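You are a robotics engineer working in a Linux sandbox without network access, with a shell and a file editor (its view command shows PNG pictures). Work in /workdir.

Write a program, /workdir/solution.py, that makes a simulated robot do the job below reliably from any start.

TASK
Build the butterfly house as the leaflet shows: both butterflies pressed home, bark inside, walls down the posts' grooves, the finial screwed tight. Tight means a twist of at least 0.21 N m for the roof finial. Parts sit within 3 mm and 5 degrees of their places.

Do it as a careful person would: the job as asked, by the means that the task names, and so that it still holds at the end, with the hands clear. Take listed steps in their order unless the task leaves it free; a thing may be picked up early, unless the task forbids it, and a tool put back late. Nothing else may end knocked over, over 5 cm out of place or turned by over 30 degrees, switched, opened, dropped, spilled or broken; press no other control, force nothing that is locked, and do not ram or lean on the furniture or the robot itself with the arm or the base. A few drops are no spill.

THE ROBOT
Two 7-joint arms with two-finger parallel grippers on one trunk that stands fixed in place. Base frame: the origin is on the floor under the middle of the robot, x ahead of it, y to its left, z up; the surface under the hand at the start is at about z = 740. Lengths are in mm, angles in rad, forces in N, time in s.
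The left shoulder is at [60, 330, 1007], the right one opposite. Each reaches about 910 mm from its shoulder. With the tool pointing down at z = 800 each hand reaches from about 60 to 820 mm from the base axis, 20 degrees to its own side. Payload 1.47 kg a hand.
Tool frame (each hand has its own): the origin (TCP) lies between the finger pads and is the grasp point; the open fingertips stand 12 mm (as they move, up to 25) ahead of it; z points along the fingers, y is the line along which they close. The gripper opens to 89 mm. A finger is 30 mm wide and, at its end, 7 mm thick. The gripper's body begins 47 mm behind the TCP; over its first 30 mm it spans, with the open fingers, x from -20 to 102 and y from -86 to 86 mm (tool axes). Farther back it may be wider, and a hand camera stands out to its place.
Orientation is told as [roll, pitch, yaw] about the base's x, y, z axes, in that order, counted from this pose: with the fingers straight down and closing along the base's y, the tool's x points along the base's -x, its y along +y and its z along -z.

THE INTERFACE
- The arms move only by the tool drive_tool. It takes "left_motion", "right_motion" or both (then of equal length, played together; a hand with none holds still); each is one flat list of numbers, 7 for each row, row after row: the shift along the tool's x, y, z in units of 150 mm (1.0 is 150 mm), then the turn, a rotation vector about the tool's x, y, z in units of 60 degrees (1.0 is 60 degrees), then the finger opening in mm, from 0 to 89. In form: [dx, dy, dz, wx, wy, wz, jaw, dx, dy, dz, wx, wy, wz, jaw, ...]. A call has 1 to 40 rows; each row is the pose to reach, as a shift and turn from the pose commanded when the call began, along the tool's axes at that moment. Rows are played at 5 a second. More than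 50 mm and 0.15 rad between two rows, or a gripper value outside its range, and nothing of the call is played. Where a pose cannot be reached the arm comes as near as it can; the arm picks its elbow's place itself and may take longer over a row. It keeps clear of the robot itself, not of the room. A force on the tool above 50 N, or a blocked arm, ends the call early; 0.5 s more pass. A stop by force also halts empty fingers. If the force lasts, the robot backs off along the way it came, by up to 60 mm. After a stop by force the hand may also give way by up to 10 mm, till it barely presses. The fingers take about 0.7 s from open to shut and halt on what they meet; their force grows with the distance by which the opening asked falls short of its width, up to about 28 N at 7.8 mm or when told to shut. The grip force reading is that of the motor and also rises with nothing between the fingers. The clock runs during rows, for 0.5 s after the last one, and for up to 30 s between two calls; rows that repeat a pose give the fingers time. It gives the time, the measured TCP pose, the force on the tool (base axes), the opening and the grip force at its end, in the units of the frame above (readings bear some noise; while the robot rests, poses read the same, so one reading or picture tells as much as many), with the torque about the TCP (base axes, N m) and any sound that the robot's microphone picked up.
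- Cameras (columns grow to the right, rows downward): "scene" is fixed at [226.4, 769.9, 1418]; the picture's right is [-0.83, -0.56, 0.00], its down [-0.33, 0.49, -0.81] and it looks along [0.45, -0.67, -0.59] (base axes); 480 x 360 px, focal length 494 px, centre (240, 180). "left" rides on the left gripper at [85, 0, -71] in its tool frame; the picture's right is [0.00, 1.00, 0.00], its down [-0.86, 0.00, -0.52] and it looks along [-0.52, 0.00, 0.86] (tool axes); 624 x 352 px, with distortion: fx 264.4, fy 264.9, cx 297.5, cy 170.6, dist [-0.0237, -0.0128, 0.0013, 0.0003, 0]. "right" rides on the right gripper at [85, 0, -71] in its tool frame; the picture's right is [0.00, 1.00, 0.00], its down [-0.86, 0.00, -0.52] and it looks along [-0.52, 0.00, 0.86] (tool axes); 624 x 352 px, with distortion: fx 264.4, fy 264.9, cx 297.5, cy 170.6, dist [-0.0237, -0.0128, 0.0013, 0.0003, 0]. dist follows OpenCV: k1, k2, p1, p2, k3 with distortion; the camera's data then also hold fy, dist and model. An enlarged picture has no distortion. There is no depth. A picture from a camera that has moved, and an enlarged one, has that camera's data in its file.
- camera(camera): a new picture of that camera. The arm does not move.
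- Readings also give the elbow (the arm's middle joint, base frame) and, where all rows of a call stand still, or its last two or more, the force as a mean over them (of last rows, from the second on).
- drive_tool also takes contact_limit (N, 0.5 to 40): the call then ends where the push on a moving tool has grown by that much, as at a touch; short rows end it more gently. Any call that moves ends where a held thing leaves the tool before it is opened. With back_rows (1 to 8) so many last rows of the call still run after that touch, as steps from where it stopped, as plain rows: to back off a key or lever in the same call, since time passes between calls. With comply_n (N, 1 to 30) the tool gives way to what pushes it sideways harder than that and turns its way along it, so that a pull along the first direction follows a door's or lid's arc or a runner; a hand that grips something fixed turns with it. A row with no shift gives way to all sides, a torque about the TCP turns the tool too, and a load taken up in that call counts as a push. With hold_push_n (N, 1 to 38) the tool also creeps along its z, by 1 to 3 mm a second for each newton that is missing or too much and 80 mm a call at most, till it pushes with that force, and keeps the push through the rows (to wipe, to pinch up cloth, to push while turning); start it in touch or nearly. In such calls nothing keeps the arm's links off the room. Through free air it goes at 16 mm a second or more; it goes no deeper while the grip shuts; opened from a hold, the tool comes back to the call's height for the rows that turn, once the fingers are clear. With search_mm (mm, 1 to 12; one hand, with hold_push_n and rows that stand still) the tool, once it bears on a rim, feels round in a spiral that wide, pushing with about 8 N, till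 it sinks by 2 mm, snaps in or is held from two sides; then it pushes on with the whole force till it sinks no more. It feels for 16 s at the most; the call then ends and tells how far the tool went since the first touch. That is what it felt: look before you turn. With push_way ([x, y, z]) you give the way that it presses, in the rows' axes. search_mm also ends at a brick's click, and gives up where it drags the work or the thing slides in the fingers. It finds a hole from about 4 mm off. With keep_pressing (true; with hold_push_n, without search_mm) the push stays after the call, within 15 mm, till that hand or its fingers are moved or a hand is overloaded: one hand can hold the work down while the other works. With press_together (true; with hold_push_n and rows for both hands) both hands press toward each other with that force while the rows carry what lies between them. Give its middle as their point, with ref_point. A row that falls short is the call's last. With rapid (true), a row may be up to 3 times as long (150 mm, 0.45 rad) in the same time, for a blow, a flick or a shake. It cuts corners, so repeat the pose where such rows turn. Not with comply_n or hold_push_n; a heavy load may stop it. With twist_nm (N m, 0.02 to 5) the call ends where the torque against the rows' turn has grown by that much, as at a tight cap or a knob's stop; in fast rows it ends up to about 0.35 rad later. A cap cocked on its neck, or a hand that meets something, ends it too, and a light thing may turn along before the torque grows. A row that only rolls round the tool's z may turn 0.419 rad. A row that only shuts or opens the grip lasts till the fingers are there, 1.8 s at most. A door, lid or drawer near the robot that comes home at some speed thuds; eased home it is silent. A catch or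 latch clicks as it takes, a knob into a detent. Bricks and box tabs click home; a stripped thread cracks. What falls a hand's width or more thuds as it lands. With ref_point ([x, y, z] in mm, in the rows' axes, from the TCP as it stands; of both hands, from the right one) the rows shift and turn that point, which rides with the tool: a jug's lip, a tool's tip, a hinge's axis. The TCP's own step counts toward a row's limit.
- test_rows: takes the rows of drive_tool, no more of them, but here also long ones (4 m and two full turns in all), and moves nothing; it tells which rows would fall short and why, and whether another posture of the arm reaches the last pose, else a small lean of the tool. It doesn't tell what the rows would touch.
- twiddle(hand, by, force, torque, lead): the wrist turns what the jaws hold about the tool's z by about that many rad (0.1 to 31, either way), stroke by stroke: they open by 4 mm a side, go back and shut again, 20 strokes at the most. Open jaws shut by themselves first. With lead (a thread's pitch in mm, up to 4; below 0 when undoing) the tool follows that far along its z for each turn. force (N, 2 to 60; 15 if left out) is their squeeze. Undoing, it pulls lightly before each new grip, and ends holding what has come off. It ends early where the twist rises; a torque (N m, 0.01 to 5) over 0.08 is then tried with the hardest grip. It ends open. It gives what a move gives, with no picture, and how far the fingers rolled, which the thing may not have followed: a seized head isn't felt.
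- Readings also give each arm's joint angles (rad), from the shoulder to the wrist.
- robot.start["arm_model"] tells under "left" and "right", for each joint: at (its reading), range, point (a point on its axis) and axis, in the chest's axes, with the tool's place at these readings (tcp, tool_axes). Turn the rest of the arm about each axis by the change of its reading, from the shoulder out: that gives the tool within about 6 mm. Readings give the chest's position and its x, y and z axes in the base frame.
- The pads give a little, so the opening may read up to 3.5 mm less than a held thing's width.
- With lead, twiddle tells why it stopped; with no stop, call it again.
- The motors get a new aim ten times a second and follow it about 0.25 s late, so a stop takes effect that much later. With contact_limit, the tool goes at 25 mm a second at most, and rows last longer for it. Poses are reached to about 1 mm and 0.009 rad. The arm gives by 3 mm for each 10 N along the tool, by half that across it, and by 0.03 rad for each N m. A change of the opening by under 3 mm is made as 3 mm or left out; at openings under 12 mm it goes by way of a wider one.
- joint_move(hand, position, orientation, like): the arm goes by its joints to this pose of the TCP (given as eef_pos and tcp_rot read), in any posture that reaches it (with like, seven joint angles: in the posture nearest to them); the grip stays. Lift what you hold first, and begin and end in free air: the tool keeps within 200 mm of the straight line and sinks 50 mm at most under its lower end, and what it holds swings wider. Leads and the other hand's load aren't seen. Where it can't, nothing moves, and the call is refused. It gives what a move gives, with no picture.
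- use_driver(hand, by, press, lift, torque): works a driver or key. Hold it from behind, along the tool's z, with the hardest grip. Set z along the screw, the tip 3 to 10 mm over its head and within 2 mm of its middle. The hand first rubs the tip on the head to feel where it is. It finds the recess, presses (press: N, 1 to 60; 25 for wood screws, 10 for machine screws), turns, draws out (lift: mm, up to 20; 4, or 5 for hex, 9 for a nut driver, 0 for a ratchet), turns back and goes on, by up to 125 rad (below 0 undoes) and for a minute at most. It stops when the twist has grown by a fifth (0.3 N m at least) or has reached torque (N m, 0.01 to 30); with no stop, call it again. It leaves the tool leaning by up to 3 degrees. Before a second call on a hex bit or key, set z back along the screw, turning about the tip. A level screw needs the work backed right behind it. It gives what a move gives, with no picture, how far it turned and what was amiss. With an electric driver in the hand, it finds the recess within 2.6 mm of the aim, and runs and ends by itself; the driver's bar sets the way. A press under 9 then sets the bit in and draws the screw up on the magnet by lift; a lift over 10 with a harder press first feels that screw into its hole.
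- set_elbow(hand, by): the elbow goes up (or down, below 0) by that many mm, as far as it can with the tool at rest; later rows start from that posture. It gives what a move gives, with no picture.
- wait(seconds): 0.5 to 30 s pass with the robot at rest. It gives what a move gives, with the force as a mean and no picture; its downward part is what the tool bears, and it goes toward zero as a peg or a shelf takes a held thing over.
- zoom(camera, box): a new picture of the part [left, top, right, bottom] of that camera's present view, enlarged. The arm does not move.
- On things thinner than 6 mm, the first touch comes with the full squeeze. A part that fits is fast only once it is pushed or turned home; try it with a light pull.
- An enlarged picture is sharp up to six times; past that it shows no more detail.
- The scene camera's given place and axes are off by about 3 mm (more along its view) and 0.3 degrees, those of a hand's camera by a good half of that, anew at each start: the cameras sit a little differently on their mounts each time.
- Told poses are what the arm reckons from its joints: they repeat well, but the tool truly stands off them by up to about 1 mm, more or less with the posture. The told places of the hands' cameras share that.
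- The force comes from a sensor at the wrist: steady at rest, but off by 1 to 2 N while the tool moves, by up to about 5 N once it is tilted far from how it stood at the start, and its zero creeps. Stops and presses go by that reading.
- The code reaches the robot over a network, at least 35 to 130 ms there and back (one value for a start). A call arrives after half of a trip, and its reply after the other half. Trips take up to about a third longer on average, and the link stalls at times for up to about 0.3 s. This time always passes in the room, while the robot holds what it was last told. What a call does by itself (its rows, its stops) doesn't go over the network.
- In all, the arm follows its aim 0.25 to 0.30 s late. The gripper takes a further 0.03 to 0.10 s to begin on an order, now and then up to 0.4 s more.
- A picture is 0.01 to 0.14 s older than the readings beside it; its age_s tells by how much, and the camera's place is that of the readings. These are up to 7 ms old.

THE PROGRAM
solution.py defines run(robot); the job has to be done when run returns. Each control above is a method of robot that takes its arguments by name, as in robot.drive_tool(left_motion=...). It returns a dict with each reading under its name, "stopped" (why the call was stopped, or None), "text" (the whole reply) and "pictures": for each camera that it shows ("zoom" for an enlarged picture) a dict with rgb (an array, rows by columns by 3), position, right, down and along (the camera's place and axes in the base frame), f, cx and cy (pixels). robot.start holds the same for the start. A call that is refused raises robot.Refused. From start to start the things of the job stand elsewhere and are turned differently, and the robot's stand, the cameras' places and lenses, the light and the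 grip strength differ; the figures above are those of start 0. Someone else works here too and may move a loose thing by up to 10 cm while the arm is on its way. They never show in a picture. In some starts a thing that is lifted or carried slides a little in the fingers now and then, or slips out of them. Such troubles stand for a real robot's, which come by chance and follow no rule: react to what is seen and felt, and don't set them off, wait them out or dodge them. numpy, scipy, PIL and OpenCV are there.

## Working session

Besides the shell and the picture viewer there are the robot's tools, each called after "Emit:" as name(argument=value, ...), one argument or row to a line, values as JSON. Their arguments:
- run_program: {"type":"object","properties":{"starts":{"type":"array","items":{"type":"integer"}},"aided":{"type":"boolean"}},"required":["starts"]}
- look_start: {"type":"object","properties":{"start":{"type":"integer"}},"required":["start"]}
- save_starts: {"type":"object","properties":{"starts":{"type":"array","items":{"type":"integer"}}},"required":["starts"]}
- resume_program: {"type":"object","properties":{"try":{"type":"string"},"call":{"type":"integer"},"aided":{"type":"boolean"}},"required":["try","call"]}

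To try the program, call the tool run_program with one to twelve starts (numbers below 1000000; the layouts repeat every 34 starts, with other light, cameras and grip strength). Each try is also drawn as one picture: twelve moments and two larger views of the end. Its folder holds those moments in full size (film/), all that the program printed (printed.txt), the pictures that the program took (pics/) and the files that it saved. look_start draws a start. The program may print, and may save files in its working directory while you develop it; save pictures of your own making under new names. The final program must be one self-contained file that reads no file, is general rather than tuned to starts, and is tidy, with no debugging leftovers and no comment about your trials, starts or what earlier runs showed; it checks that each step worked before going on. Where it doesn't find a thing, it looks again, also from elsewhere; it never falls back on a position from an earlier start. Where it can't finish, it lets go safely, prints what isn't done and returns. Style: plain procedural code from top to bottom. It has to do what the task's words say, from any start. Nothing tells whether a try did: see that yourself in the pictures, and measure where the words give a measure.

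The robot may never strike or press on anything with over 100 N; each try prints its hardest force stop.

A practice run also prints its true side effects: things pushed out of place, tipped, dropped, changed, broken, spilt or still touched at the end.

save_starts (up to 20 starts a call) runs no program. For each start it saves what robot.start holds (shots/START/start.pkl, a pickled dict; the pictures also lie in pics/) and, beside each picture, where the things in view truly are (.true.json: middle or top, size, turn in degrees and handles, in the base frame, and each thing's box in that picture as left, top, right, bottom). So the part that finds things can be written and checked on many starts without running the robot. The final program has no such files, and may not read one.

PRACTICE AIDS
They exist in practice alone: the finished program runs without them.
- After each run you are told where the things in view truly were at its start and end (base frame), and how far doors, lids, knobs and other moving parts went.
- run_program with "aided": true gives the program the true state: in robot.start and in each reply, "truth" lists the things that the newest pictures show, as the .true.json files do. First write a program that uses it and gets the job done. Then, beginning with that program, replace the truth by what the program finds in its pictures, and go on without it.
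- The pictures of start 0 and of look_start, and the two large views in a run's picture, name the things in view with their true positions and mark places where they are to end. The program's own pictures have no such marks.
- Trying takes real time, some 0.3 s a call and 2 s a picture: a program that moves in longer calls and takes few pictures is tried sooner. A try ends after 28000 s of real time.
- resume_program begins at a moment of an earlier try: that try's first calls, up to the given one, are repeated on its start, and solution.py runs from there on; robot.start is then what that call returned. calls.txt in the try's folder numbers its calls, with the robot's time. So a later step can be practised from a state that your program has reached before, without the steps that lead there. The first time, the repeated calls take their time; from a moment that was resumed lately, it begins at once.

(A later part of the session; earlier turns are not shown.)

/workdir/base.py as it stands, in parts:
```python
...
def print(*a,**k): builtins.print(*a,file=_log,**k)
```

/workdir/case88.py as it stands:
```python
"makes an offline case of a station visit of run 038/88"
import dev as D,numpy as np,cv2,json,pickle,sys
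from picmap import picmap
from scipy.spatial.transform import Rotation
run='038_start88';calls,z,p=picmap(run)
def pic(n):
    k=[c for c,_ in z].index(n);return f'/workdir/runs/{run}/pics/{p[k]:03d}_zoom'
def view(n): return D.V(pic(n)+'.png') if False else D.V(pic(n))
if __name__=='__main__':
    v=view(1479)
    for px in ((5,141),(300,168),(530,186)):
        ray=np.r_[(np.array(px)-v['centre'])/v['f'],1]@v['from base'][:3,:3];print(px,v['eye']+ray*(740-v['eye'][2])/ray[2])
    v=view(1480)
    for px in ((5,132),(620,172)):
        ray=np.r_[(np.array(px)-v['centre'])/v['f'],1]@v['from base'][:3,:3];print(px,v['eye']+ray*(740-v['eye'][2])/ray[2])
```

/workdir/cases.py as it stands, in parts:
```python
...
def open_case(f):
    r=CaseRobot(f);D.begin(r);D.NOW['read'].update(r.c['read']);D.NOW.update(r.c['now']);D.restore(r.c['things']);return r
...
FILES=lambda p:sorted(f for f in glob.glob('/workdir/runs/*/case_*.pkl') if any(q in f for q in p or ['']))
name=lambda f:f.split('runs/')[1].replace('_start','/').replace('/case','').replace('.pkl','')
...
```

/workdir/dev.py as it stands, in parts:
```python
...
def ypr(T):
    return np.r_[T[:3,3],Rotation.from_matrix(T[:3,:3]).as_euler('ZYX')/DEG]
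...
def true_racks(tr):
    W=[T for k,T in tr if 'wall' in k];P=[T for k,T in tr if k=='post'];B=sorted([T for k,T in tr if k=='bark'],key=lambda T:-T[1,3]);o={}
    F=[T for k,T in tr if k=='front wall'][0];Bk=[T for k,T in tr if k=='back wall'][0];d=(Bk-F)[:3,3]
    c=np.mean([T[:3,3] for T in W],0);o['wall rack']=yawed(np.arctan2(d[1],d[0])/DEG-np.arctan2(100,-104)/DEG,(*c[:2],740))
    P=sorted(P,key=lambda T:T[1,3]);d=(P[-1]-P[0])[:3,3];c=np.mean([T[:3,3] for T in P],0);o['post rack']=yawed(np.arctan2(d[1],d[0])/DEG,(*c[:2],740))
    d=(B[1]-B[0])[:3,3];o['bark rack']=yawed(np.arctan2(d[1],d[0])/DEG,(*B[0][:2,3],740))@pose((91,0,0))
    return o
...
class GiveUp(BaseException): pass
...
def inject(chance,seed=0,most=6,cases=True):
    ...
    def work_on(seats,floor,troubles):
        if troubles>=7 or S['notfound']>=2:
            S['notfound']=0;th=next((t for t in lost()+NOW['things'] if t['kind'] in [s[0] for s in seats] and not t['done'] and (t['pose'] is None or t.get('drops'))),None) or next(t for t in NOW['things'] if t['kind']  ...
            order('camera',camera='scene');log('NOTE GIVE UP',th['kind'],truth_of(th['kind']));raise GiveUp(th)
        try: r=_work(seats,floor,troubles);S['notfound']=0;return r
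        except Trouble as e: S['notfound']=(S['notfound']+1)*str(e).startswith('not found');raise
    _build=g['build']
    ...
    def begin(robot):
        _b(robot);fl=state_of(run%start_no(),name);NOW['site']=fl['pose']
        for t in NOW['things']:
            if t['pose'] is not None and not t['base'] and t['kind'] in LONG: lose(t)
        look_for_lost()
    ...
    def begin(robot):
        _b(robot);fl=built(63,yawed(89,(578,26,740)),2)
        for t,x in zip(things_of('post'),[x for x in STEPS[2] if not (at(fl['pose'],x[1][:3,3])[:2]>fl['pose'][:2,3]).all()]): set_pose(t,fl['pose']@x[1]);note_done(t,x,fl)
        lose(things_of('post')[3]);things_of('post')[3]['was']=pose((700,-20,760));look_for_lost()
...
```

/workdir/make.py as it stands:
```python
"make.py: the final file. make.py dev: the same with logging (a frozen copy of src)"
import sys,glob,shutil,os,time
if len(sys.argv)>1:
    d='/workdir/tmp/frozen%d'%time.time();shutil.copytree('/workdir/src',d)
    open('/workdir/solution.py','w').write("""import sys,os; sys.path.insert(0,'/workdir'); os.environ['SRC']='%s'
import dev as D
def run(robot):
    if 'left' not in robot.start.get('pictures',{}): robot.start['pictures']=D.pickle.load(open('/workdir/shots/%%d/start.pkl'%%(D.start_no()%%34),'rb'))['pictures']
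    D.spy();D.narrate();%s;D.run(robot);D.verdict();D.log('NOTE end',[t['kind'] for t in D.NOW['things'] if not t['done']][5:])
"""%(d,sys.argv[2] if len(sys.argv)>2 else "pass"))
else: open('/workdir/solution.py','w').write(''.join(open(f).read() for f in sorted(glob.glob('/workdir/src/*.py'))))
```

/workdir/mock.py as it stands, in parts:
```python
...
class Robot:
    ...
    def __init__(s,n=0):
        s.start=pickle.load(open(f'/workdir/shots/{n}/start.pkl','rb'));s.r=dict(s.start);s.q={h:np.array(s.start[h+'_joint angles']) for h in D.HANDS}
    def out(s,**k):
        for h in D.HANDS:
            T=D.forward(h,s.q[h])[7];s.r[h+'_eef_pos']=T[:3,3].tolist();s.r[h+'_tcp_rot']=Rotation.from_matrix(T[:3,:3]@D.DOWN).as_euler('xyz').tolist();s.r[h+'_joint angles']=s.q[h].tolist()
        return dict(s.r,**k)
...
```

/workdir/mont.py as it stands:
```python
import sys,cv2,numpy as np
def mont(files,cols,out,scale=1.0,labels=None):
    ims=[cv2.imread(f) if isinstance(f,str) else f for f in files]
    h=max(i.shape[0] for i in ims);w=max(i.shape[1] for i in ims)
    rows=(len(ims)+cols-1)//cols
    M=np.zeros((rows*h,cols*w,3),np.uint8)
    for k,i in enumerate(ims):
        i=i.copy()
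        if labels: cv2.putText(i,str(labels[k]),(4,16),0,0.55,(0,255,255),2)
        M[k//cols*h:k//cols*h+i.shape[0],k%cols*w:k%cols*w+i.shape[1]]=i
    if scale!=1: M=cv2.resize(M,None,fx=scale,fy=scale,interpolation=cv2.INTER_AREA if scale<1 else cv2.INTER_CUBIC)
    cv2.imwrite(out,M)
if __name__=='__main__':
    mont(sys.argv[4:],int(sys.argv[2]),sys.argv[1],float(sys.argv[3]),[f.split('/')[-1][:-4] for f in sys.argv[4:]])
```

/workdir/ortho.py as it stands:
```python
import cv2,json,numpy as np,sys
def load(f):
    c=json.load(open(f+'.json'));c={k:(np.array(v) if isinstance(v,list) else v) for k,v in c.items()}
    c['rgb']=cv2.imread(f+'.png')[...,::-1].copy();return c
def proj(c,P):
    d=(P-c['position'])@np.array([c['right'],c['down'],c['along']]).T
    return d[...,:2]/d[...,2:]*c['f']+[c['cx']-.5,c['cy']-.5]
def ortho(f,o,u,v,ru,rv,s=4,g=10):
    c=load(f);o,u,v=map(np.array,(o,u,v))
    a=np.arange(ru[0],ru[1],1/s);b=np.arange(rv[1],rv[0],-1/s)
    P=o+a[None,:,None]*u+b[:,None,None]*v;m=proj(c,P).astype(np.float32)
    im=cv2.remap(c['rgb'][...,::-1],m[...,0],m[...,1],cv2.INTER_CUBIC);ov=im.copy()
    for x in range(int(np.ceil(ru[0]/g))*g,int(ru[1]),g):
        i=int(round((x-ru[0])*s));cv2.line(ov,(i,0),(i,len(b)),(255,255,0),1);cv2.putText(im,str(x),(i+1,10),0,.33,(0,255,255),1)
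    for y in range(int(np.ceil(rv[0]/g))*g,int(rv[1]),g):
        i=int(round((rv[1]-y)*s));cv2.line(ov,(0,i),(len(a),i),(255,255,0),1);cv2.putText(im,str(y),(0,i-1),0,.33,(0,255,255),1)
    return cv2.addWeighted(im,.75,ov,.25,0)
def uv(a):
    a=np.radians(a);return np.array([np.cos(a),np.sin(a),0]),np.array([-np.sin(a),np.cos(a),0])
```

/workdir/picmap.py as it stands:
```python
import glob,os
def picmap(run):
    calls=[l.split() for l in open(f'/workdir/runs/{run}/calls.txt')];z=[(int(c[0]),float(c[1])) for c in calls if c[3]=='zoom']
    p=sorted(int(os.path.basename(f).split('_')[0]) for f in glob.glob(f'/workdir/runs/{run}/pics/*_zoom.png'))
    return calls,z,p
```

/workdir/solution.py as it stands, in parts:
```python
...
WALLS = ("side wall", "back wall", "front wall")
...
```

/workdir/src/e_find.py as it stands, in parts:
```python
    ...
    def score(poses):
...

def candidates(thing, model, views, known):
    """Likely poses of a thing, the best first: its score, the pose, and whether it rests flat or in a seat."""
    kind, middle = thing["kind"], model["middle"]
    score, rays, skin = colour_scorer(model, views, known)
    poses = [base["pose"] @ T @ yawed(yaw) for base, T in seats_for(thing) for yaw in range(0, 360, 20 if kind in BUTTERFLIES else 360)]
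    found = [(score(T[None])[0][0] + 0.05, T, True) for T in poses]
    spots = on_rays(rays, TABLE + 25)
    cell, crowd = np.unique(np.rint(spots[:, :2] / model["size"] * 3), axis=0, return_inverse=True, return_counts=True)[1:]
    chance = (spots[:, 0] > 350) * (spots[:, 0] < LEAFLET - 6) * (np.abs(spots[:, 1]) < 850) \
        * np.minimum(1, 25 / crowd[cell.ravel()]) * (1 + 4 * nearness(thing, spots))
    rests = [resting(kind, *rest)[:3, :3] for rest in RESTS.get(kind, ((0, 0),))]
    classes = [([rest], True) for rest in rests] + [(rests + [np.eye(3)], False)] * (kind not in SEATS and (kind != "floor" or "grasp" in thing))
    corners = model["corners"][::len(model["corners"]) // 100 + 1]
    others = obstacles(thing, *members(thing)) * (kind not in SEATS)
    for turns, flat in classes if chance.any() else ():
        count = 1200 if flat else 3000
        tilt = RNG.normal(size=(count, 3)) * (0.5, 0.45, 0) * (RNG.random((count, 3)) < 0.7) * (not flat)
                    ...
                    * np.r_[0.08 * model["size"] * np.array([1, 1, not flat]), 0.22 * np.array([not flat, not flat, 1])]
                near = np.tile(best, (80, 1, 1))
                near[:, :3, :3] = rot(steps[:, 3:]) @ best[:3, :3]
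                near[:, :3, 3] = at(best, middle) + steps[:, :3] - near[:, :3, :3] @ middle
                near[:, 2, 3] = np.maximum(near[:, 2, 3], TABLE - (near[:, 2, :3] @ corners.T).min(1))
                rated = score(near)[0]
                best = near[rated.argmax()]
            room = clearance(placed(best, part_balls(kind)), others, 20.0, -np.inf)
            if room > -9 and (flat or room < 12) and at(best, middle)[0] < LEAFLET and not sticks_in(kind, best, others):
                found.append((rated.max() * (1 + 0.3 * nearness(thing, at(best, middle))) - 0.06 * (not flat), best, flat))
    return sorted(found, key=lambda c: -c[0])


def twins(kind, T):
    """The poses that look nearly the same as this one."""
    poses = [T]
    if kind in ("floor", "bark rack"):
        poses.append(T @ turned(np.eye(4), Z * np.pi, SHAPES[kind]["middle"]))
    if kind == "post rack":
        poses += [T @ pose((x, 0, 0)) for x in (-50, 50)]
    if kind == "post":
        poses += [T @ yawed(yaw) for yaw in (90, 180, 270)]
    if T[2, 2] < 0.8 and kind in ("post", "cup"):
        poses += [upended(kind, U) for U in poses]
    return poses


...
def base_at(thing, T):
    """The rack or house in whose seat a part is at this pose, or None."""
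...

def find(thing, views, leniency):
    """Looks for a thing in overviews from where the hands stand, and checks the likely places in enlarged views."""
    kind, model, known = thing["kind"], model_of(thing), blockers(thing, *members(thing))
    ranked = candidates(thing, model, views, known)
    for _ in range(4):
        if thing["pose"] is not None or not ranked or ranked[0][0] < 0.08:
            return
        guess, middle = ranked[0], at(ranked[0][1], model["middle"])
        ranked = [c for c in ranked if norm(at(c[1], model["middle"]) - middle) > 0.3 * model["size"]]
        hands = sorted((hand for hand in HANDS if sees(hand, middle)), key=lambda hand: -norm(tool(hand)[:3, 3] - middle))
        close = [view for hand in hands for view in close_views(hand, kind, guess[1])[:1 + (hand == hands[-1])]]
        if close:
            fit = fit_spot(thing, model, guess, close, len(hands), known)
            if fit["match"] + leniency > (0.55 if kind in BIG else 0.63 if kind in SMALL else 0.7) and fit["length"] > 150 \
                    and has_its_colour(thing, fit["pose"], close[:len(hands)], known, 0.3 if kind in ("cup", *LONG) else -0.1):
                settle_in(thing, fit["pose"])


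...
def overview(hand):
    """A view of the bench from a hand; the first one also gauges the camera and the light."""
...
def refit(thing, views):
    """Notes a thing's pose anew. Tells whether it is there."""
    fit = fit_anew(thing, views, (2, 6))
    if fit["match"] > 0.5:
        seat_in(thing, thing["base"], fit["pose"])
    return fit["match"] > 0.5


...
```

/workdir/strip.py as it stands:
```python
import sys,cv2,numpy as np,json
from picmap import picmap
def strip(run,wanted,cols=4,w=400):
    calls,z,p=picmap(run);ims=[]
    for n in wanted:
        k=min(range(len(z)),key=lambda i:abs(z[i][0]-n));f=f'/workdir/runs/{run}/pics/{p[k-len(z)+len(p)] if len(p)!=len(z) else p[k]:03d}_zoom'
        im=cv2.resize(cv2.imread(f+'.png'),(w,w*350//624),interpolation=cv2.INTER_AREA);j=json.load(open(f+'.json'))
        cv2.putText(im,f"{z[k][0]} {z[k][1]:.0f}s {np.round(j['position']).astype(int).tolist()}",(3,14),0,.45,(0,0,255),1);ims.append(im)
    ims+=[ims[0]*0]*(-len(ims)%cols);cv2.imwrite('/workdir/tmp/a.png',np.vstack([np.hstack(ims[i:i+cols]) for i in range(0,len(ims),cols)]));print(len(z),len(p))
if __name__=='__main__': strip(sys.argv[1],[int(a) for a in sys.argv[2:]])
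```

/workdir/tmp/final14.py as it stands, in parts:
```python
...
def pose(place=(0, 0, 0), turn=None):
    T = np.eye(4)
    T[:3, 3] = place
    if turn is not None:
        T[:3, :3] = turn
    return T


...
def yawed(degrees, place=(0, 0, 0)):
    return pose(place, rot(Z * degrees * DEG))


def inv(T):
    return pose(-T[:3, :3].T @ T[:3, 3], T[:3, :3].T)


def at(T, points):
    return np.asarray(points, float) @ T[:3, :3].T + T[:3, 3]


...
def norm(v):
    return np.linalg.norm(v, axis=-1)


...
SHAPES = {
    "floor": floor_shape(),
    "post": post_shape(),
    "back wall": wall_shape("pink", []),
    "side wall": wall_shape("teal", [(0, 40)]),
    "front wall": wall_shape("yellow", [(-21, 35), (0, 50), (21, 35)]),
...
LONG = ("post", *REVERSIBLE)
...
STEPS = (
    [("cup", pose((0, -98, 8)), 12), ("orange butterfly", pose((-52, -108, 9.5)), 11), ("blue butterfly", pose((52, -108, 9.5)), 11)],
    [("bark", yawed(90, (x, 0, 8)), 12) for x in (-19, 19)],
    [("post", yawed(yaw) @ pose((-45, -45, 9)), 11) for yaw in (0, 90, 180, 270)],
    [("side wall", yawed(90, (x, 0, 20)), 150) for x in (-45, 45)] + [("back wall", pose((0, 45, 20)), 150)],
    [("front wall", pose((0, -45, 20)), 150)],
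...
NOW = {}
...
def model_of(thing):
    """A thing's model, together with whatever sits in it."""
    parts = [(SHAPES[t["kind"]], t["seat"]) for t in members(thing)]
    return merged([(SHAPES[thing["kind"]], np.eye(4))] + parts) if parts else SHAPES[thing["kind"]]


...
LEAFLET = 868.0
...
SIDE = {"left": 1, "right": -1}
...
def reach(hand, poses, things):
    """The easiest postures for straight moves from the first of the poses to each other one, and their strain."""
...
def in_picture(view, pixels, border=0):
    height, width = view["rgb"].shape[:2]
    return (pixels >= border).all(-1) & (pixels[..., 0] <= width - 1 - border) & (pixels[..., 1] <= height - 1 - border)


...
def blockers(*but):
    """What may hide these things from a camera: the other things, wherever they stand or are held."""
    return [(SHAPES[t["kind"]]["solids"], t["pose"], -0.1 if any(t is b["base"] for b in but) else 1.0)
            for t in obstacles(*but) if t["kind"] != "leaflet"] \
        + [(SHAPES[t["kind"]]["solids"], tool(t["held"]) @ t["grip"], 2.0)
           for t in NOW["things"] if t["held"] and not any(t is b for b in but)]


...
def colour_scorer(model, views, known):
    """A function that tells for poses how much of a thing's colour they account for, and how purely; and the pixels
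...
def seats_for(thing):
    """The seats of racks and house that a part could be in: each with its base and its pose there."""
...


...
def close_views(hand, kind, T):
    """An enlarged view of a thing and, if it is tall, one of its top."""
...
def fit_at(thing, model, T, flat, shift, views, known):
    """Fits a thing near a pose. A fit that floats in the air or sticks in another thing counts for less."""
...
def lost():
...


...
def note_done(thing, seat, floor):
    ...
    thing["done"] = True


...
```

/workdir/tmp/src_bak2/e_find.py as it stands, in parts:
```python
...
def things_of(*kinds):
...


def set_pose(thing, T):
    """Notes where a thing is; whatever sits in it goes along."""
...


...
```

View /workdir/tmp/a.png

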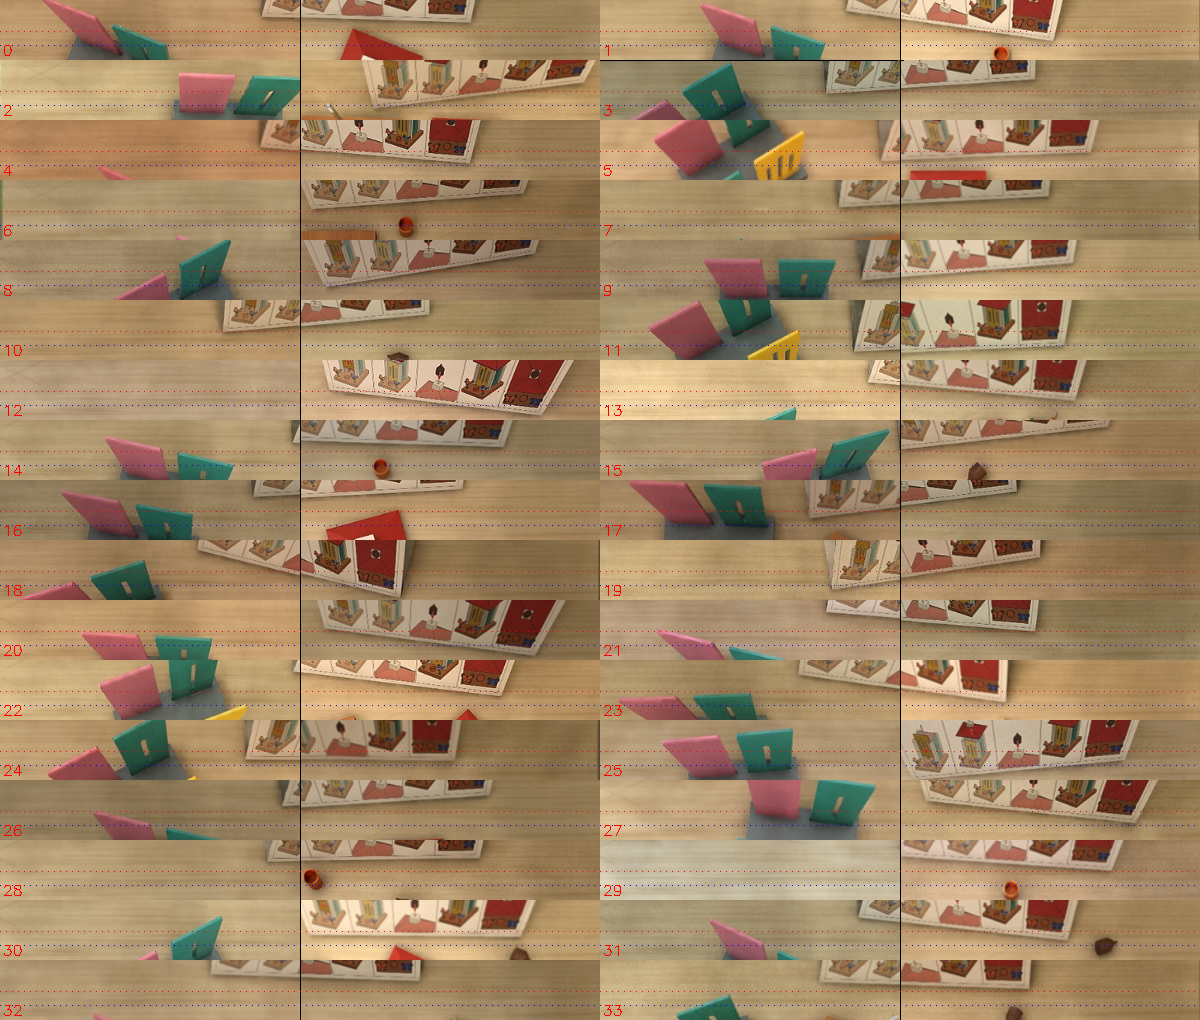

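```bash
cd /workdir && rm -rf tmp/src15 && cp -r src tmp/src15 && python - <<'E'
p='/workdir/tmp/src15/e_find.py';s=open(p).read()
def sub(a,b):
    global s
    assert s.count(a)==1,a
    s=s.replace(a,b)
sub('''def candidates(thing, model, views, known):''','''def far_limit(kind):
    """How far ahead a loose thing is looked for. A post keeps off the leaflet's foot, whose pale margin looks like one."""
    return LEAFLET - 65 * (kind == "post")


def candidates(thing, model, views, known):''')
sub("(spots[:, 0] < LEAFLET - 6)","(spots[:, 0] < far_limit(kind) - 6)")
sub("at(best, middle)[0] < LEAFLET and","at(best, middle)[0] < far_limit(kind) and")
open(p,'w').write(s)
E
cat >> case88.py <<'E'
E
cat > try88.py <<'E'
"offline replay of the post search at station visits of 038/88: try88.py FIRST LAST"
import dev as D,numpy as np,cv2,sys,time,mock,case88 as C
from scipy.spatial.transform import Rotation
from truths import truth
first,last=map(int,sys.argv[1:3]);state=sys.argv[3]
vs=[C.view(n) for n,_ in C.z if first<=n<=last];tiles={h:[v for v in vs if v['eye'][1]*D.SIDE[h]>0] for h in D.HANDS}
class R(mock.Robot):
    def __init__(s):
        super().__init__(20)
    def out(s,**k): return dict(s.r,**k)
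    def zoom(s,camera,box):
        vs=tiles[camera];Cm=D.inv(vs[0]['from base'])
        pic=lambda rgb,f,cc:s.out(pictures=dict(zoom=dict(rgb=rgb,position=Cm[:3,3],right=Cm[:3,0],down=Cm[:3,1],along=Cm[:3,2],f=f,cx=cc[0],cy=cc[1])))
        if tuple(box)==(45,0,555,288): return pic(vs[0]['rgb'],vs[0]['f'],vs[0]['centre']+.5)
        c=(np.reshape(box,(2,2))-(297.5,170.6))/264.4;u=c.copy()
        for _ in range(8): r2=(u**2).sum(1,keepdims=True);u=c/(1-.0237*r2-.0128*r2**2)
        f=min(624/(u[1,0]-u[0,0]),350/(u[1,1]-u[0,1]));cc=np.array([312,175])-u.mean(0)*f
        xy=(np.stack(np.meshgrid(np.arange(624)+.5,np.arange(350)+.5),-1)-cc)/f;im=np.zeros((350,624,3),np.uint8)
        for v in sorted(vs,key=lambda v:v['f']):
            px=xy*v['f']+v['centre'];ok=D.in_picture(v,px,1);src=v['rgb'] if v['f']<1.5*f else cv2.GaussianBlur(v['rgb'],(0,0),.4*v['f']/f)
            im[ok]=cv2.remap(src,px.astype(np.float32),None,cv2.INTER_CUBIC)[ok]
        return pic(im,f,cc)
for seed in range(int(sys.argv[4])):
    r=R();D.begin(r);D.RNG=np.random.default_rng(seed);D.NOW['gauged']=set(D.HANDS)
    for h in D.HANDS:
        T=D.inv(tiles[h][0]['from base'])@D.inv(D.CAMERA);q=D.reach(h,[T],[])[0][0]
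        r.r.update({h+'_eef_pos':T[:3,3].tolist(),h+'_tcp_rot':Rotation.from_matrix(T[:3,:3]@D.DOWN).as_euler('xyz').tolist(),h+'_joint angles':q.tolist()});D.NOW['aim'][h]=T
    D.NOW['read'].update(r.r)
    views=[D.overview(h) for h in D.HANDS]
    fl=D.things_of('floor')[0];F=D.yawed(np.degrees(np.arctan2(636-651,115-26))*-1-90+0,(599.2,63,740))
    F=D.yawed(np.degrees(np.arctan2(63-58,599.2-567))-90,(599.2,63,740));fl['pose']=F
    D.refit(fl,[D.zoom('left',D.at(F,D.SHAPES['floor']['corners'][:8]),1.1),D.zoom('right',D.at(F,D.SHAPES['floor']['corners'][:8]),1.1)])
    for t in D.NOW['things']:
        if t['kind'] in ('post','bark'): t['base']=None;t['pose']=None
    for step in D.STEPS[:3]:
        for x in step:
            P=fl['pose']@x[1]
            if x[0]=='post' and any(D.norm(P[:2,3]-p)<20 for p in dict(lean=[(562,11)],both=[(562,11),(651,26)],seat=[(651,26)])[state]): continue
            t=[t for t in D.things_of(x[0]) if not t['done']][0];D.set_pose(t,P);D.note_done(t,x,fl)
    for k in ('wall rack','post rack','bark rack','roof'): D.find(D.things_of(k)[0],views,.1)
    out=[]
    for t in D.things_of('post'):
        if t['pose'] is None:
            t['was']=D.pose((562,11,800));D.find(t,views,0)
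            out.append('not found' if t['pose'] is None else '%s tilt %.0f %s'%(D.at(t['pose'],D.SHAPES['post']['middle']).round(),np.degrees(np.arccos(t['pose'][2,2])),'seat' if t['base'] else ''))
    print(seed,D.ypr(fl['pose'])[:4].round(),out,flush=True)
E
export OMP_NUM_THREADS=1; nproc
(for a in "1451 1480 seat" "1300 1347 both"; do echo old $a; python try88.py $a 3; done) > tmp/o.txt 2>&1 &
(for a in "1451 1480 seat" "1300 1347 both"; do echo new $a; SRC=/workdir/tmp/src15 python try88.py $a 3; done) > tmp/n.txt 2>&1; wait; cat tmp/o.txt tmp/n.txt
```

```text
1
old 1451 1480 seat
0 [600.  63. 740. -81.] ['not found']
1 [600.  63. 740. -81.] ['[ 852. -369.  771.] tilt 75 ']
2 [600.  63. 740. -81.] ['[ 861. -383.  751.] tilt 92 ']
old 1300 1347 both
0 [599.  59. 739. -82.] ['[603.  19. 825.] tilt 33 ', 'not found']
1 [599.  59. 739. -82.] ['not found', '[603.  19. 825.] tilt 33 ']
2 [599.  59. 739. -82.] ['not found', '[603.  19. 825.] tilt 33 ']
new 1451 1480 seat
0 [600.  63. 740. -81.] ['not found']
1 [600.  63. 740. -81.] ['not found']
2 [600.  63. 740. -81.] ['not found']
new 1300 1347 both
0 [599.  59. 739. -82.] ['[603.  19. 826.] tilt 33 ', 'not found']
1 [599.  59. 739. -82.] ['not found', '[601.  14. 826.] tilt 33 ']
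2 [599.  59. 739. -82.] ['[603.  19. 826.] tilt 33 ', 'not found']
```

```bash
cd /workdir && python strip.py 038_start88 $(seq 1453 1472) && cat >> try88.py <<'E'
if len(sys.argv)>5:
    t=[t for t in D.things_of('post') if t['pose'] is None][-1];model=D.model_of(t);known=D.blockers(t)
    for c in D.candidates(t,model,views,known)[:8]: print('%.2f'%c[0],D.at(c[1],model['middle']).round(),c[2],'tilt %.0f'%np.degrees(np.arccos(c[1][2,2])))
    for base,S in D.seats_for(t):
        if base is fl:
            T=fl['pose']@S;print('seat',T[:3,3].round(),D.colour_scorer(model,views,known)[0](T[None]))
            close=[D.close_views(h,'post',T)[0] for h in D.HANDS];f=D.fit_at(t,model,T,True,3,close,known);print('match',f['match'],f['length'],D.colour_scorer(model,close,known)[0](T[None]))
E
OMP_NUM_THREADS=1 SRC=/workdir/tmp/src15 python try88.py 1451 1480 seat 1 x
```

```text
1079 1079
0 [600.  63. 740. -81.] ['not found']
0.11 [628. 197. 750.] True tilt 90
0.09 [606. 167. 750.] True tilt 90
0.09 [653.  27. 820.] True tilt nan
0.09 [ 466. -161.  750.] True tilt 90
0.09 [651.  26. 829.] True tilt 0
0.08 [637. 179. 750.] True tilt 90
0.08 [653.  31. 842.] False tilt 3
0.07 [656.  28. 820.] True tilt 0
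seat [651.  26. 749.] (array([0.04]), array([0.06]))
match 0.6233269088338664 3779.9962445053015 (array([0.04]), array([0.06]))/workdir/try88.py:49: RuntimeWarning: invalid value encountered in arccos
  for c in D.candidates(t,model,views,known)[:8]: print('%.2f'%c[0],D.at(c[1],model['middle']).round(),c[2],'tilt %.0f'%np.degrees(np.arccos(c[1][2,2])))
```

View /workdir/tmp/a.png

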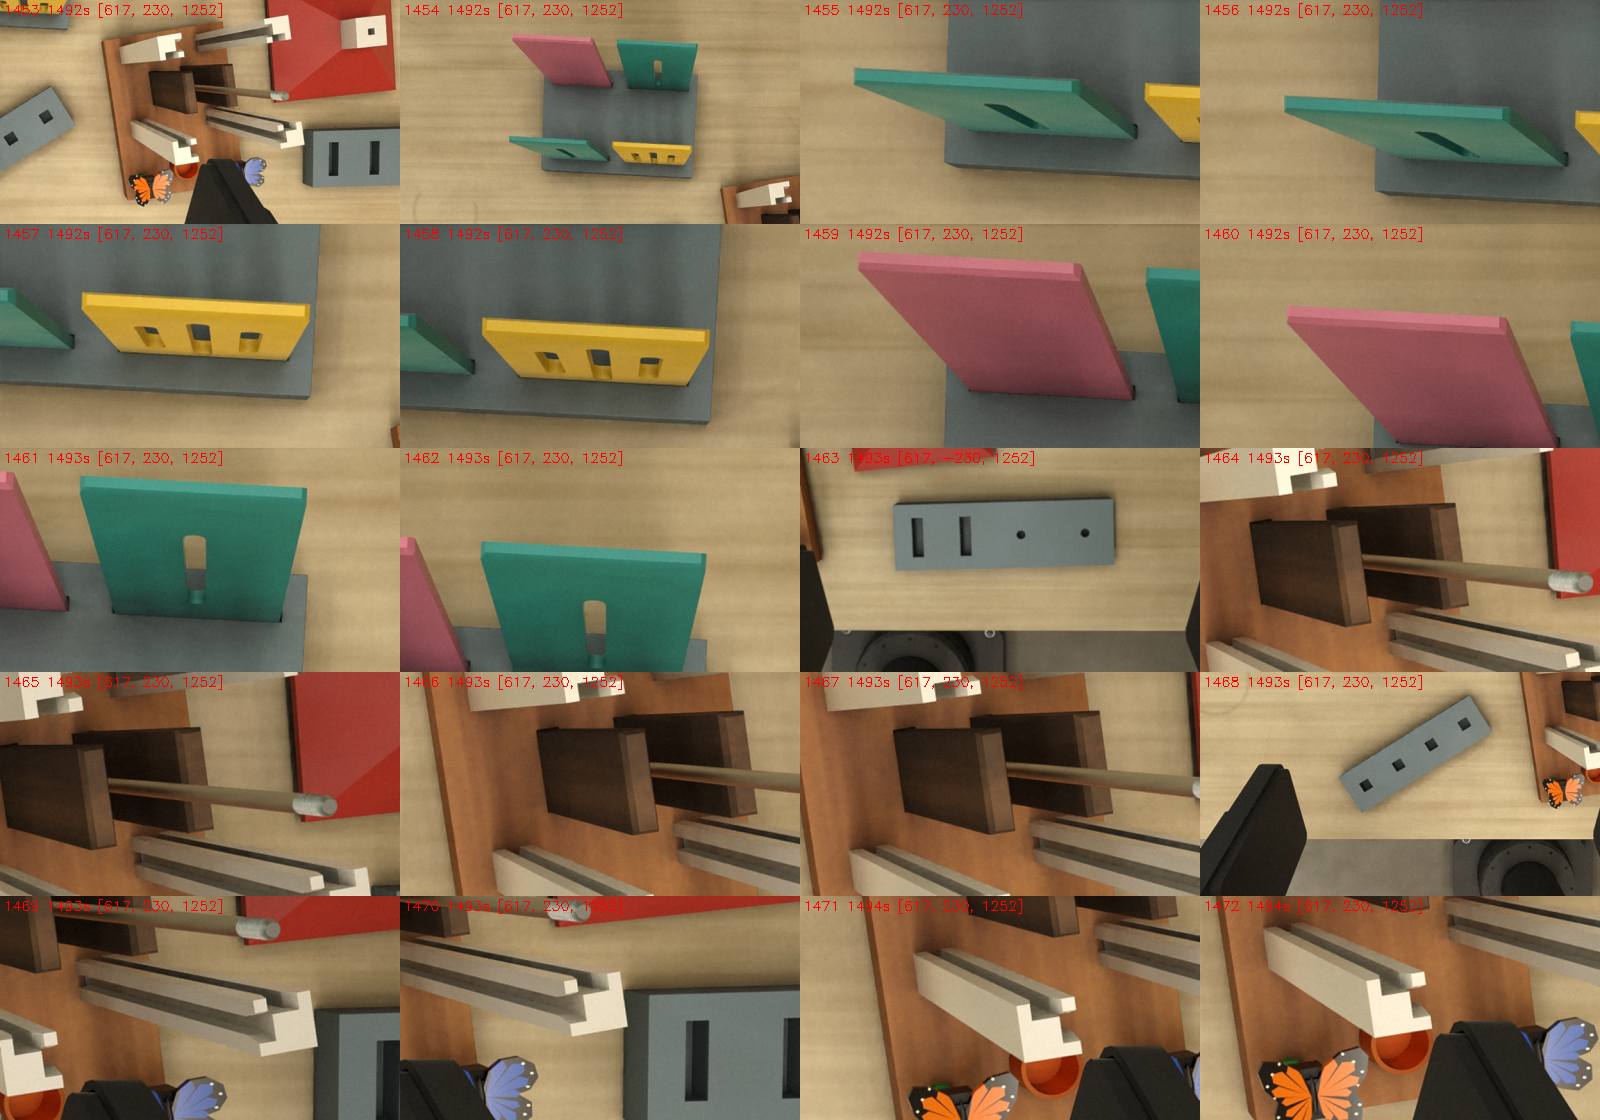

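```bash
cd /workdir && cp tmp/src15/e_find.py src/e_find.py && python - <<'E'
p='/workdir/src/e_find.py';s=open(p).read()
def sub(a,b):
    global s
    assert s.count(a)==1,a
    s=s.replace(a,b)
sub('''    found = [(score(T[None])[0][0] + 0.05, T, True) for T in poses]''','''    found = [(score(T[None])[0][0] + (0.15 if kind == "post" else 0.05), T, True) for T in poses]''')
sub('''def find(thing, views, leniency):''','''def least_purity(thing, T):
    """How purely a thing has to show its colour. The shaded sides of a post in its seat take on that of the wood."""
    shaded = thing["kind"] == "post" and base_at(thing, T)
    return 0.3 if thing["kind"] in ("cup", *LONG) and not shaded else -0.1


def find(thing, views, leniency):''')
sub('''known, 0.3 if kind in ("cup", *LONG) else -0.1):''','''known, least_purity(thing, fit["pose"])):''')
open(p,'w').write(s)
E
diff -r tmp/src_bak14 src; export OMP_NUM_THREADS=1
for a in "1451 1480 seat" "1451 1480 lean" "1300 1347 both"; do echo new $a; python try88.py $a 2; done 2>&1 | grep -v Warn
echo "--- saved post drops"; timeout 250 python cases.py 2>&1 | grep " post " | cut -c1-220
```

```text
diff -r tmp/src_bak14/e_find.py src/e_find.py
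123a124,128
> def far_limit(kind):
>     """How far ahead a loose thing is looked for. A post keeps off the leaflet's foot, whose pale margin looks like one."""
>     return LEAFLET - 65 * (kind == "post")
> 
> 
129c134
<     found = [(score(T[None])[0][0] + 0.05, T, True) for T in poses]
---
>     found = [(score(T[None])[0][0] + (0.15 if kind == "post" else 0.05), T, True) for T in poses]
132c137
<     chance = (spots[:, 0] > 350) * (spots[:, 0] < LEAFLET - 6) * (np.abs(spots[:, 1]) < 850) \
---
>     chance = (spots[:, 0] > 350) * (spots[:, 0] < far_limit(kind) - 6) * (np.abs(spots[:, 1]) < 850) \
162c167
<             if room > -9 and (flat or room < 12) and at(best, middle)[0] < LEAFLET and not sticks_in(kind, best, others):
---
>             if room > -9 and (flat or room < 12) and at(best, middle)[0] < far_limit(kind) and not sticks_in(kind, best, others):
266a272,277
> def least_purity(thing, T):
>     """How purely a thing has to show its colour. The shaded sides of a post in its seat take on that of the wood."""
>     shaded = thing["kind"] == "post" and base_at(thing, T)
>     return 0.3 if thing["kind"] in ("cup", *LONG) and not shaded else -0.1
> 
> 
281c292
<                     and has_its_colour(thing, fit["pose"], close[:len(hands)], known, 0.3 if kind in ("cup", *LONG) else -0.1):
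---
>                     and has_its_colour(thing, fit["pose"], close[:len(hands)], known, least_purity(thing, fit["pose"])):
new 1451 1480 seat
0 [600.  63. 740. -81.] ['not found']
1 [600.  63. 740. -81.] ['not found']
new 1451 1480 lean
0 [600.  63. 740. -81.] ['[565.  13. 830.] tilt 0 seat']
1 [600.  63. 740. -81.] ['[565.  13. 830.] tilt 0 seat']
new 1300 1347 both
0 [599.  59. 739. -82.] ['[603.  19. 826.] tilt 33 ', 'not found']
1 [599.  59. 739. -82.] ['not found', '[657.  21. 832.] tilt 6 seat']
--- saved post drops
026/15_2 post ([451, 181, 750], 90) err 0.7 tilt 90 (m0.88 p0.53 e1) 12s
026/28_3 post ([543, -58, 767], 101) err 3.3 tilt 102 (m0.97 p0.77 e3) 6s
026/33_2 post ([600, 418, 750], 90) err 6.3 tilt 90 (m0.88 p0.90 e6) 7s
026/33_3 post ([600, 418, 750], 90) NOT FOUND (m0.74 p0.12 e240) (m0.75 p0.12 e242) (m0.81 p0.20 e252) (m0.16 p0.13 e117) 41s
026/7_3 post ([492, 266, 829], 0) err 3.4 tilt 0 (m0.61 p0.19 e108) (m0.80 p0.68 e3) 23s
```

```bash
cd /workdir && export OMP_NUM_THREADS=1; cat > rank.py <<'E'
import dev as D,cases as C,numpy as np,sys
for f in C.FILES(['start15/case_2','start28/case_3','start33/case_2','start33/case_3','start7/case_3']):
    if '026' not in f: continue
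    r=C.open_case(f);views=[D.overview(h) for h in D.HANDS];D.RNG=np.random.default_rng(0)
    for t in D.lost():
        if t['kind']=='post':
            m=D.model_of(t);print(C.name(f),[(round(float(c[0]),2),D.at(c[1],m['middle']).round().astype(int).tolist(),'S'*bool(D.base_at(t,c[1]))) for c in D.candidates(t,m,views,D.blockers(t))[:7]])
E
python rank.py 2>&1 | grep -v Warn; echo OLD; SRC=/workdir/tmp/src_bak14 python rank.py 2>&1 | grep -v Warn;  SRC=/workdir/tmp/src_bak14 python cases.py start33/case_3 2>&1 | grep " post " | cut -c1-220
```

```text
026/15_2 [(0.63, [433, 182, 750], ''), (0.48, [608, 521, 750], ''), (0.47, [619, 505, 750], ''), (0.45, [570, 525, 750], ''), (0.37, [469, 119, 820], ''), (0.36, [476, 129, 820], ''), (0.34, [460, 158, 820], '')]
026/28_3 [(0.99, [531, -42, 767], ''), (0.94, [538, -53, 768], ''), (0.82, [553, -73, 781], ''), (0.81, [544, -59, 775], ''), (0.67, [537, -59, 750], ''), (0.64, [533, -51, 750], ''), (0.4, [545, -71, 820], '')]
026/33_2 [(0.57, [601, 422, 772], ''), (0.55, [604, 400, 801], ''), (0.45, [600, 440, 750], ''), (0.42, [601, 409, 750], ''), (0.41, [600, 441, 750], ''), (0.29, [604, 412, 820], ''), (0.28, [601, 417, 820], '')]
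026/33_3 [(0.17, [411, 288, 750], ''), (0.16, [411, 295, 750], ''), (0.16, [420, 240, 768], ''), (0.13, [612, 539, 750], ''), (0.13, [615, 533, 750], ''), (0.07, [579, 519, 773], ''), (0.07, [601, 340, 820], '')]
026/7_3 [(0.39, [431, 296, 774], ''), (0.32, [428, 254, 750], ''), (0.3, [494, 267, 828], 'S'), (0.29, [425, 230, 750], ''), (0.26, [490, 271, 820], ''), (0.25, [494, 265, 820], ''), (0.25, [486, 272, 821], 'S')]
OLD
026/15_2 [(0.65, [433, 183, 750], ''), (0.54, [435, 180, 750], ''), (0.45, [572, 530, 750], ''), (0.39, [646, 511, 750], ''), (0.37, [465, 132, 820], ''), (0.36, [468, 123, 820], ''), (0.35, [469, 141, 820], '')]
026/28_3 [(0.99, [531, -42, 767], ''), (0.94, [538, -53, 768], ''), (0.82, [553, -73, 781], ''), (0.81, [544, -59, 775], ''), (0.67, [537, -59, 750], ''), (0.64, [533, -51, 750], ''), (0.4, [545, -71, 820], '')]
026/33_2 [(0.67, [600, 419, 758], ''), (0.47, [600, 421, 750], ''), (0.42, [600, 438, 750], ''), (0.41, [600, 467, 750], ''), (0.36, [599, 388, 750], ''), (0.3, [604, 418, 820], ''), (0.27, [601, 438, 820], '')]
026/33_3 [(0.18, [415, 242, 758], ''), (0.18, [411, 232, 750], ''), (0.13, [613, 540, 750], ''), (0.11, [429, 279, 750], ''), (0.11, [551, 535, 750], ''), (0.09, [581, 520, 771], ''), (0.07, [599, 340, 820], '')]
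026/7_3 [(0.34, [429, 248, 750], ''), (0.33, [505, 265, 785], ''), (0.28, [424, 229, 750], ''), (0.27, [437, 342, 750], ''), (0.27, [446, 287, 811], ''), (0.26, [491, 269, 820], ''), (0.25, [494, 266, 820], '')]
026/33_3 post ([600, 418, 750], 90) NOT FOUND (m0.76 p0.12 e250) (m0.21 p0.15 e118) (m0.13 p0.22 e119) 22s
```

```bash
cd /workdir && cat >> dev.py <<'E'
def stop_at_walls():
    g=globals();_m=g['make_move']
    def make_move(seats,floor):
        if seats[0][0] in WALLS: NOW['vain searches']=9
        else: _m(seats,floor)
    g['make_move']=make_move
E
python make.py dev "D.stop_at_walls()" && cat solution.py; sed -n 1004,1007p runs/038_start88/calls.txt
```

```text
import sys,os; sys.path.insert(0,'/workdir'); os.environ['SRC']='/workdir/tmp/frozen1798678802'
import dev as D
def run(robot):
    if 'left' not in robot.start.get('pictures',{}): robot.start['pictures']=D.pickle.load(open('/workdir/shots/%d/start.pkl'%(D.start_no()%34),'rb'))['pictures']
    D.spy();D.narrate();D.stop_at_walls();D.run(robot);D.verdict();D.log('NOTE end',[t['kind'] for t in D.NOW['things'] if not t['done']][5:])
1004 1158.4 s joint_move
1005 1160.3 s joint_move
1006 1161.4 s wait
1007 1161.5 s zoom
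```

Emit:
resume_program(
  try="038_start88",
  call=1006,
  aided=true,
)

```text
start 88: the program ran to its end; ended at 3175 s after 1758 calls; force stops 0; side effects: none; picture: runs/039_start88/film.png
truly, at the start (base frame, mm): butterfly house floor middle [652.0, 50.0, 862.0], turned -90.0 degrees; grooved corner post middle [481.0, 340.0, 829.0], turned 122.0 degrees; grooved corner post middle [508.0, 298.0, 829.0], turned 122.0 degrees; grooved corner post middle [535.0, 256.0, 829.0], turned -148.0 degrees; grooved corner post middle [561.0, 213.0, 829.0], turned -148.0 degrees; plain back wall middle [792.0, 337.0, 821.0], turned -93.0 degrees; one-slot side wall middle [692.0, 343.0, 821.0], turned -93.0 degrees; one-slot side wall middle [787.0, 234.0, 821.0], turned -93.0 degrees; three-slot front wall middle [687.0, 239.0, 821.0], turned -93.0 degrees; bark strip middle [509.0, -137.0, 810.0], turned -88.0 degrees; bark strip middle [511.0, -187.0, 810.0], turned -88.0 degrees; butterfly house roof middle [659.0, -135.0, 774.0], turned -84.0 degrees; copper nectar cup middle [439.0, -233.0, 754.0], turned 179.0 degrees; roof finial middle [751.0, -272.0, 754.0], turned -173.0 degrees; orange stem butterfly middle [683.0, -320.0, 752.0], turned -2.0 degrees; blue stem butterfly middle [633.0, -314.0, 752.0], turned -76.0 degrees
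truly, at the end (base frame, mm): butterfly house floor middle [573.0, 55.0, 862.0], turned -82.0 degrees; grooved corner post middle [663.0, 21.0, 830.0], turned 98.0 degrees; grooved corner post middle [607.0, 15.0, 824.0], turned 8.0 degrees; grooved corner post middle [555.0, 98.0, 829.0], turned -83.0 degrees; grooved corner post middle [644.0, 110.0, 829.0], turned -172.0 degrees; plain back wall middle [792.0, 337.0, 821.0], turned -93.0 degrees; one-slot side wall middle [692.0, 343.0, 821.0], turned -93.0 degrees; one-slot side wall middle [787.0, 234.0, 821.0], turned -93.0 degrees; three-slot front wall middle [687.0, 239.0, 821.0], turned -93.0 degrees; bark strip middle [608.0, 41.0, 810.0], turned 98.0 degrees; bark strip middle [603.0, 79.0, 810.0], turned -82.0 degrees; butterfly house roof middle [659.0, -135.0, 774.0], turned -84.0 degrees; copper nectar cup middle [508.0, 46.0, 762.0], turned 114.0 degrees; roof finial middle [751.0, -272.0, 754.0], turned -173.0 degrees; orange stem butterfly middle [493.0, 97.0, 779.0], turned -82.0 degrees; blue stem butterfly middle [507.0, -6.0, 779.0], turned -82.0 degrees
no part can be brought to its seat; trying again
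no part can be brought to its seat; trying again
no part can be brought to its seat; trying again
no part can be brought to its seat; trying again
no part can be brought to its seat; trying again
no part can be brought to its seat; trying again
no part can be brought to its seat; trying again
no part can be brought to its seat; trying again
no part can be brought to its seat; trying again
no part can be brought to its seat; trying again
no part can be brought to its seat; trying again
no part can be brought to its seat; trying again
Not done: post, post, post, post, side wall, side wall, back wall, front wall, roof, finial
```

```bash
cd /workdir && cp tmp/final14.py solution.py; grep -vE "^ *[0-9.]+ #" runs/039_start88/log.txt | grep -v "FIT is_gone" | cut -c1-210 | head -90
```

```text
1161.4 NOTE found floor [600.  59. 739. -82.  -0.   0.] None vs truth 1.6 mm 0.4 deg
1161.4 NOTE found wall rack [737. 289. 740. -93.   0.  -0.] None vs truth 0.0 mm 0.0 deg
1161.4 NOTE found roof [ 659. -136.  740. -174.    0.    0.] None vs truth 0.6 mm 0.2 deg
1161.4 NOTE found orange butterfly [487.  97. 751. -82.  -0.  -0.] floor vs truth 2.5 mm 0.5 deg
1161.4 NOTE found cup [502.  46. 746. -81.  -0.  -0.] floor vs truth 2.5 mm 0.2 deg
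1161.4 NOTE found finial [ 754. -253.  752.   -6.    4.   92.] None vs truth 3.0 mm 0.1 deg
1207.7    travelled, posture off 0.06
1209.5    travelled, posture off 0.03
1210.6 NOTE found bark rack [ 511. -227.  740.  -89.   -0.   -0.] None vs truth 0.0 mm 0.0 deg
1210.6 NOTE lost bark
1210.6 NOTE lost bark
1210.6 NOTE found bark [596.  79. 748.   8.  -0.   0.] floor vs truth 0.8 mm 0.5 deg
1210.6 NOTE found bark [602.  41. 747.   8.  -0.   0.] floor vs truth 1.0 mm 0.5 deg
1210.6 NOTE found blue butterfly [499.  -7. 750. -83.   0.  -0.] floor vs truth 0.9 mm 0.7 deg
1244.7    travelled, posture off 0.06
1248.5    travelled, posture off 0.07
1254.1    travelled, posture off 0.04
1256.3    travelled, posture off 0.01
1262.4    travelled, posture off 0.00
1264.1    travelled, posture off 0.01
1265.2 NOTE rehearse [600.  59. -82.] 4.0 []
1265.2 NOTE rehearse [550.  70. -90.] 4.0 ['floor']
1265.2 NOTE rehearse [530.  70.  90.] 4.0 ['floor']
1265.2 NOTE rehearse [550. 115. -90.] 4.0 ['floor']
1265.2 NOTE rehearse [550. 160. -90.] 4.0 ['floor']
1265.2 NOTE rehearse [550. 205. -90.] 4.0 ['floor']
1265.2 NOTE rehearse [530. 115.  70.] 4.0 ['floor']
1265.2 NOTE rehearse [530.  25. 100.] 4.0 ['floor']
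1265.2 NOTE rehearse [570.  40. -90.] 4.0 ['floor']
1265.2 NOTE rehearse [590.  70. -90.] 4.0 ['floor']
1265.2 NOTE rehearse [570.  70.  90.] 4.0 ['floor']
1265.2 NOTE rehearse [490.  70.  90.] 4.0 ['floor']
1265.2 NOTE rehearse [530.  70. 120.] 4.0 ['floor']
1297.4    travelled, posture off 0.01
1298.7    travelled, posture off 0.02
1306.8    travelled, posture off 0.03
1308.7    travelled, posture off 0.02
1320.4    travelled, posture off 0.05
1325.0    travelled, posture off 0.08
1331.3    travelled, posture off 0.03
1333.5    travelled, posture off 0.03
1339.9    travelled, posture off 0.04
1342.2    travelled, posture off 0.03
1347.7    travelled, posture off 0.01
1357.2    travelled, posture off 0.09
1358.2    FIT refit floor m0.62 len3186 moved 1.4 mm 0.4 deg [599.6  58.  740.6 -82.7   0.    0.2] err [0.1  0.12 0.25] vs truth [-0.6 -0.3  0.4]
1358.2    FIT refit floor m0.64 len3076 moved 1.5 mm 0.4 deg [599.7  58.  740.7 -82.7   0.1   0.3] err [0.1  0.12 0.25] vs truth [-0.7 -0.4  0.6]
1388.1 PUSHED orange butterfly -0.4 
1392.2    travelled, posture off 0.00
1393.7    travelled, posture off 0.03
1395.7    travelled, posture off 0.01
1405.3    travelled, posture off 0.01
1407.2    travelled, posture off 0.02
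1419.0    travelled, posture off 0.02
1422.8    travelled, posture off 0.04
1428.4    travelled, posture off 0.01
1430.6    travelled, posture off 0.06
1437.6    travelled, posture off 0.01
1439.9    travelled, posture off 0.00
1445.9    travelled, posture off 0.06
1455.9    travelled, posture off 0.01
1457.0    FIT refit floor m0.70 len3141 moved 3.5 mm 0.3 deg [602.9  56.8 739.3 -82.5  -0.1  -0.1] err [0.09 0.12 0.2 ] vs truth [ 0.3  0.8 -0.7]
1457.0    FIT refit floor m0.70 len3102 moved 3.5 mm 0.3 deg [602.8  56.9 739.2 -82.5  -0.1  -0.1] err [0.09 0.11 0.21] vs truth [ 0.3  0.8 -0.7]
1488.7 PUSHED blue butterfly 0.0 
1492.8    travelled, posture off 0.01
1495.2    travelled, posture off 0.07
1496.9    travelled, posture off 0.01
1506.8    travelled, posture off 0.02
1509.5    travelled, posture off 0.02
1521.2    travelled, posture off 0.10
1525.0    travelled, posture off 0.06
1530.6    travelled, posture off 0.02
1532.8    travelled, posture off 0.01
1539.7    travelled, posture off 0.01
1541.4    travelled, posture off 0.02
1546.5    travelled, posture off 0.01
1547.9    travelled, posture off 0.01
1557.0    travelled, posture off 0.02
1558.9    travelled, posture off 0.04
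1567.5    travelled, posture off 0.04
1571.6    travelled, posture off 0.06
1577.3    travelled, posture off 0.05
1579.5    travelled, posture off 0.02
1586.5    travelled, posture off 0.01
1588.1    travelled, posture off 0.03
1594.1    travelled, posture off 0.03
1595.7    travelled, posture off 0.05
1596.7    FIT refit floor m0.76 len6306 moved 4.9 mm 0.1 deg [606.5  60.1 739.4 -82.4   0.    0. ] err [0.07 0.06 0.22] vs truth [ 0.7  0.6 -0.6]
1596.7    FIT refit floor m0.75 len6284 moved 4.9 mm 0.1 deg [606.4  60.1 739.3 -82.4   0.1   0. ] err [0.08 0.07 0.22] vs truth [ 0.7  0.6 -0.7]
1596.7    FIT leans bark m0.84 len936 moved 0.2 mm 0.3 deg [603.8  79.1 747.5   7.7  -0.3  -0. ] err [0.58 0.51 0.56] vs truth [0.5 0.1 0. ]
```

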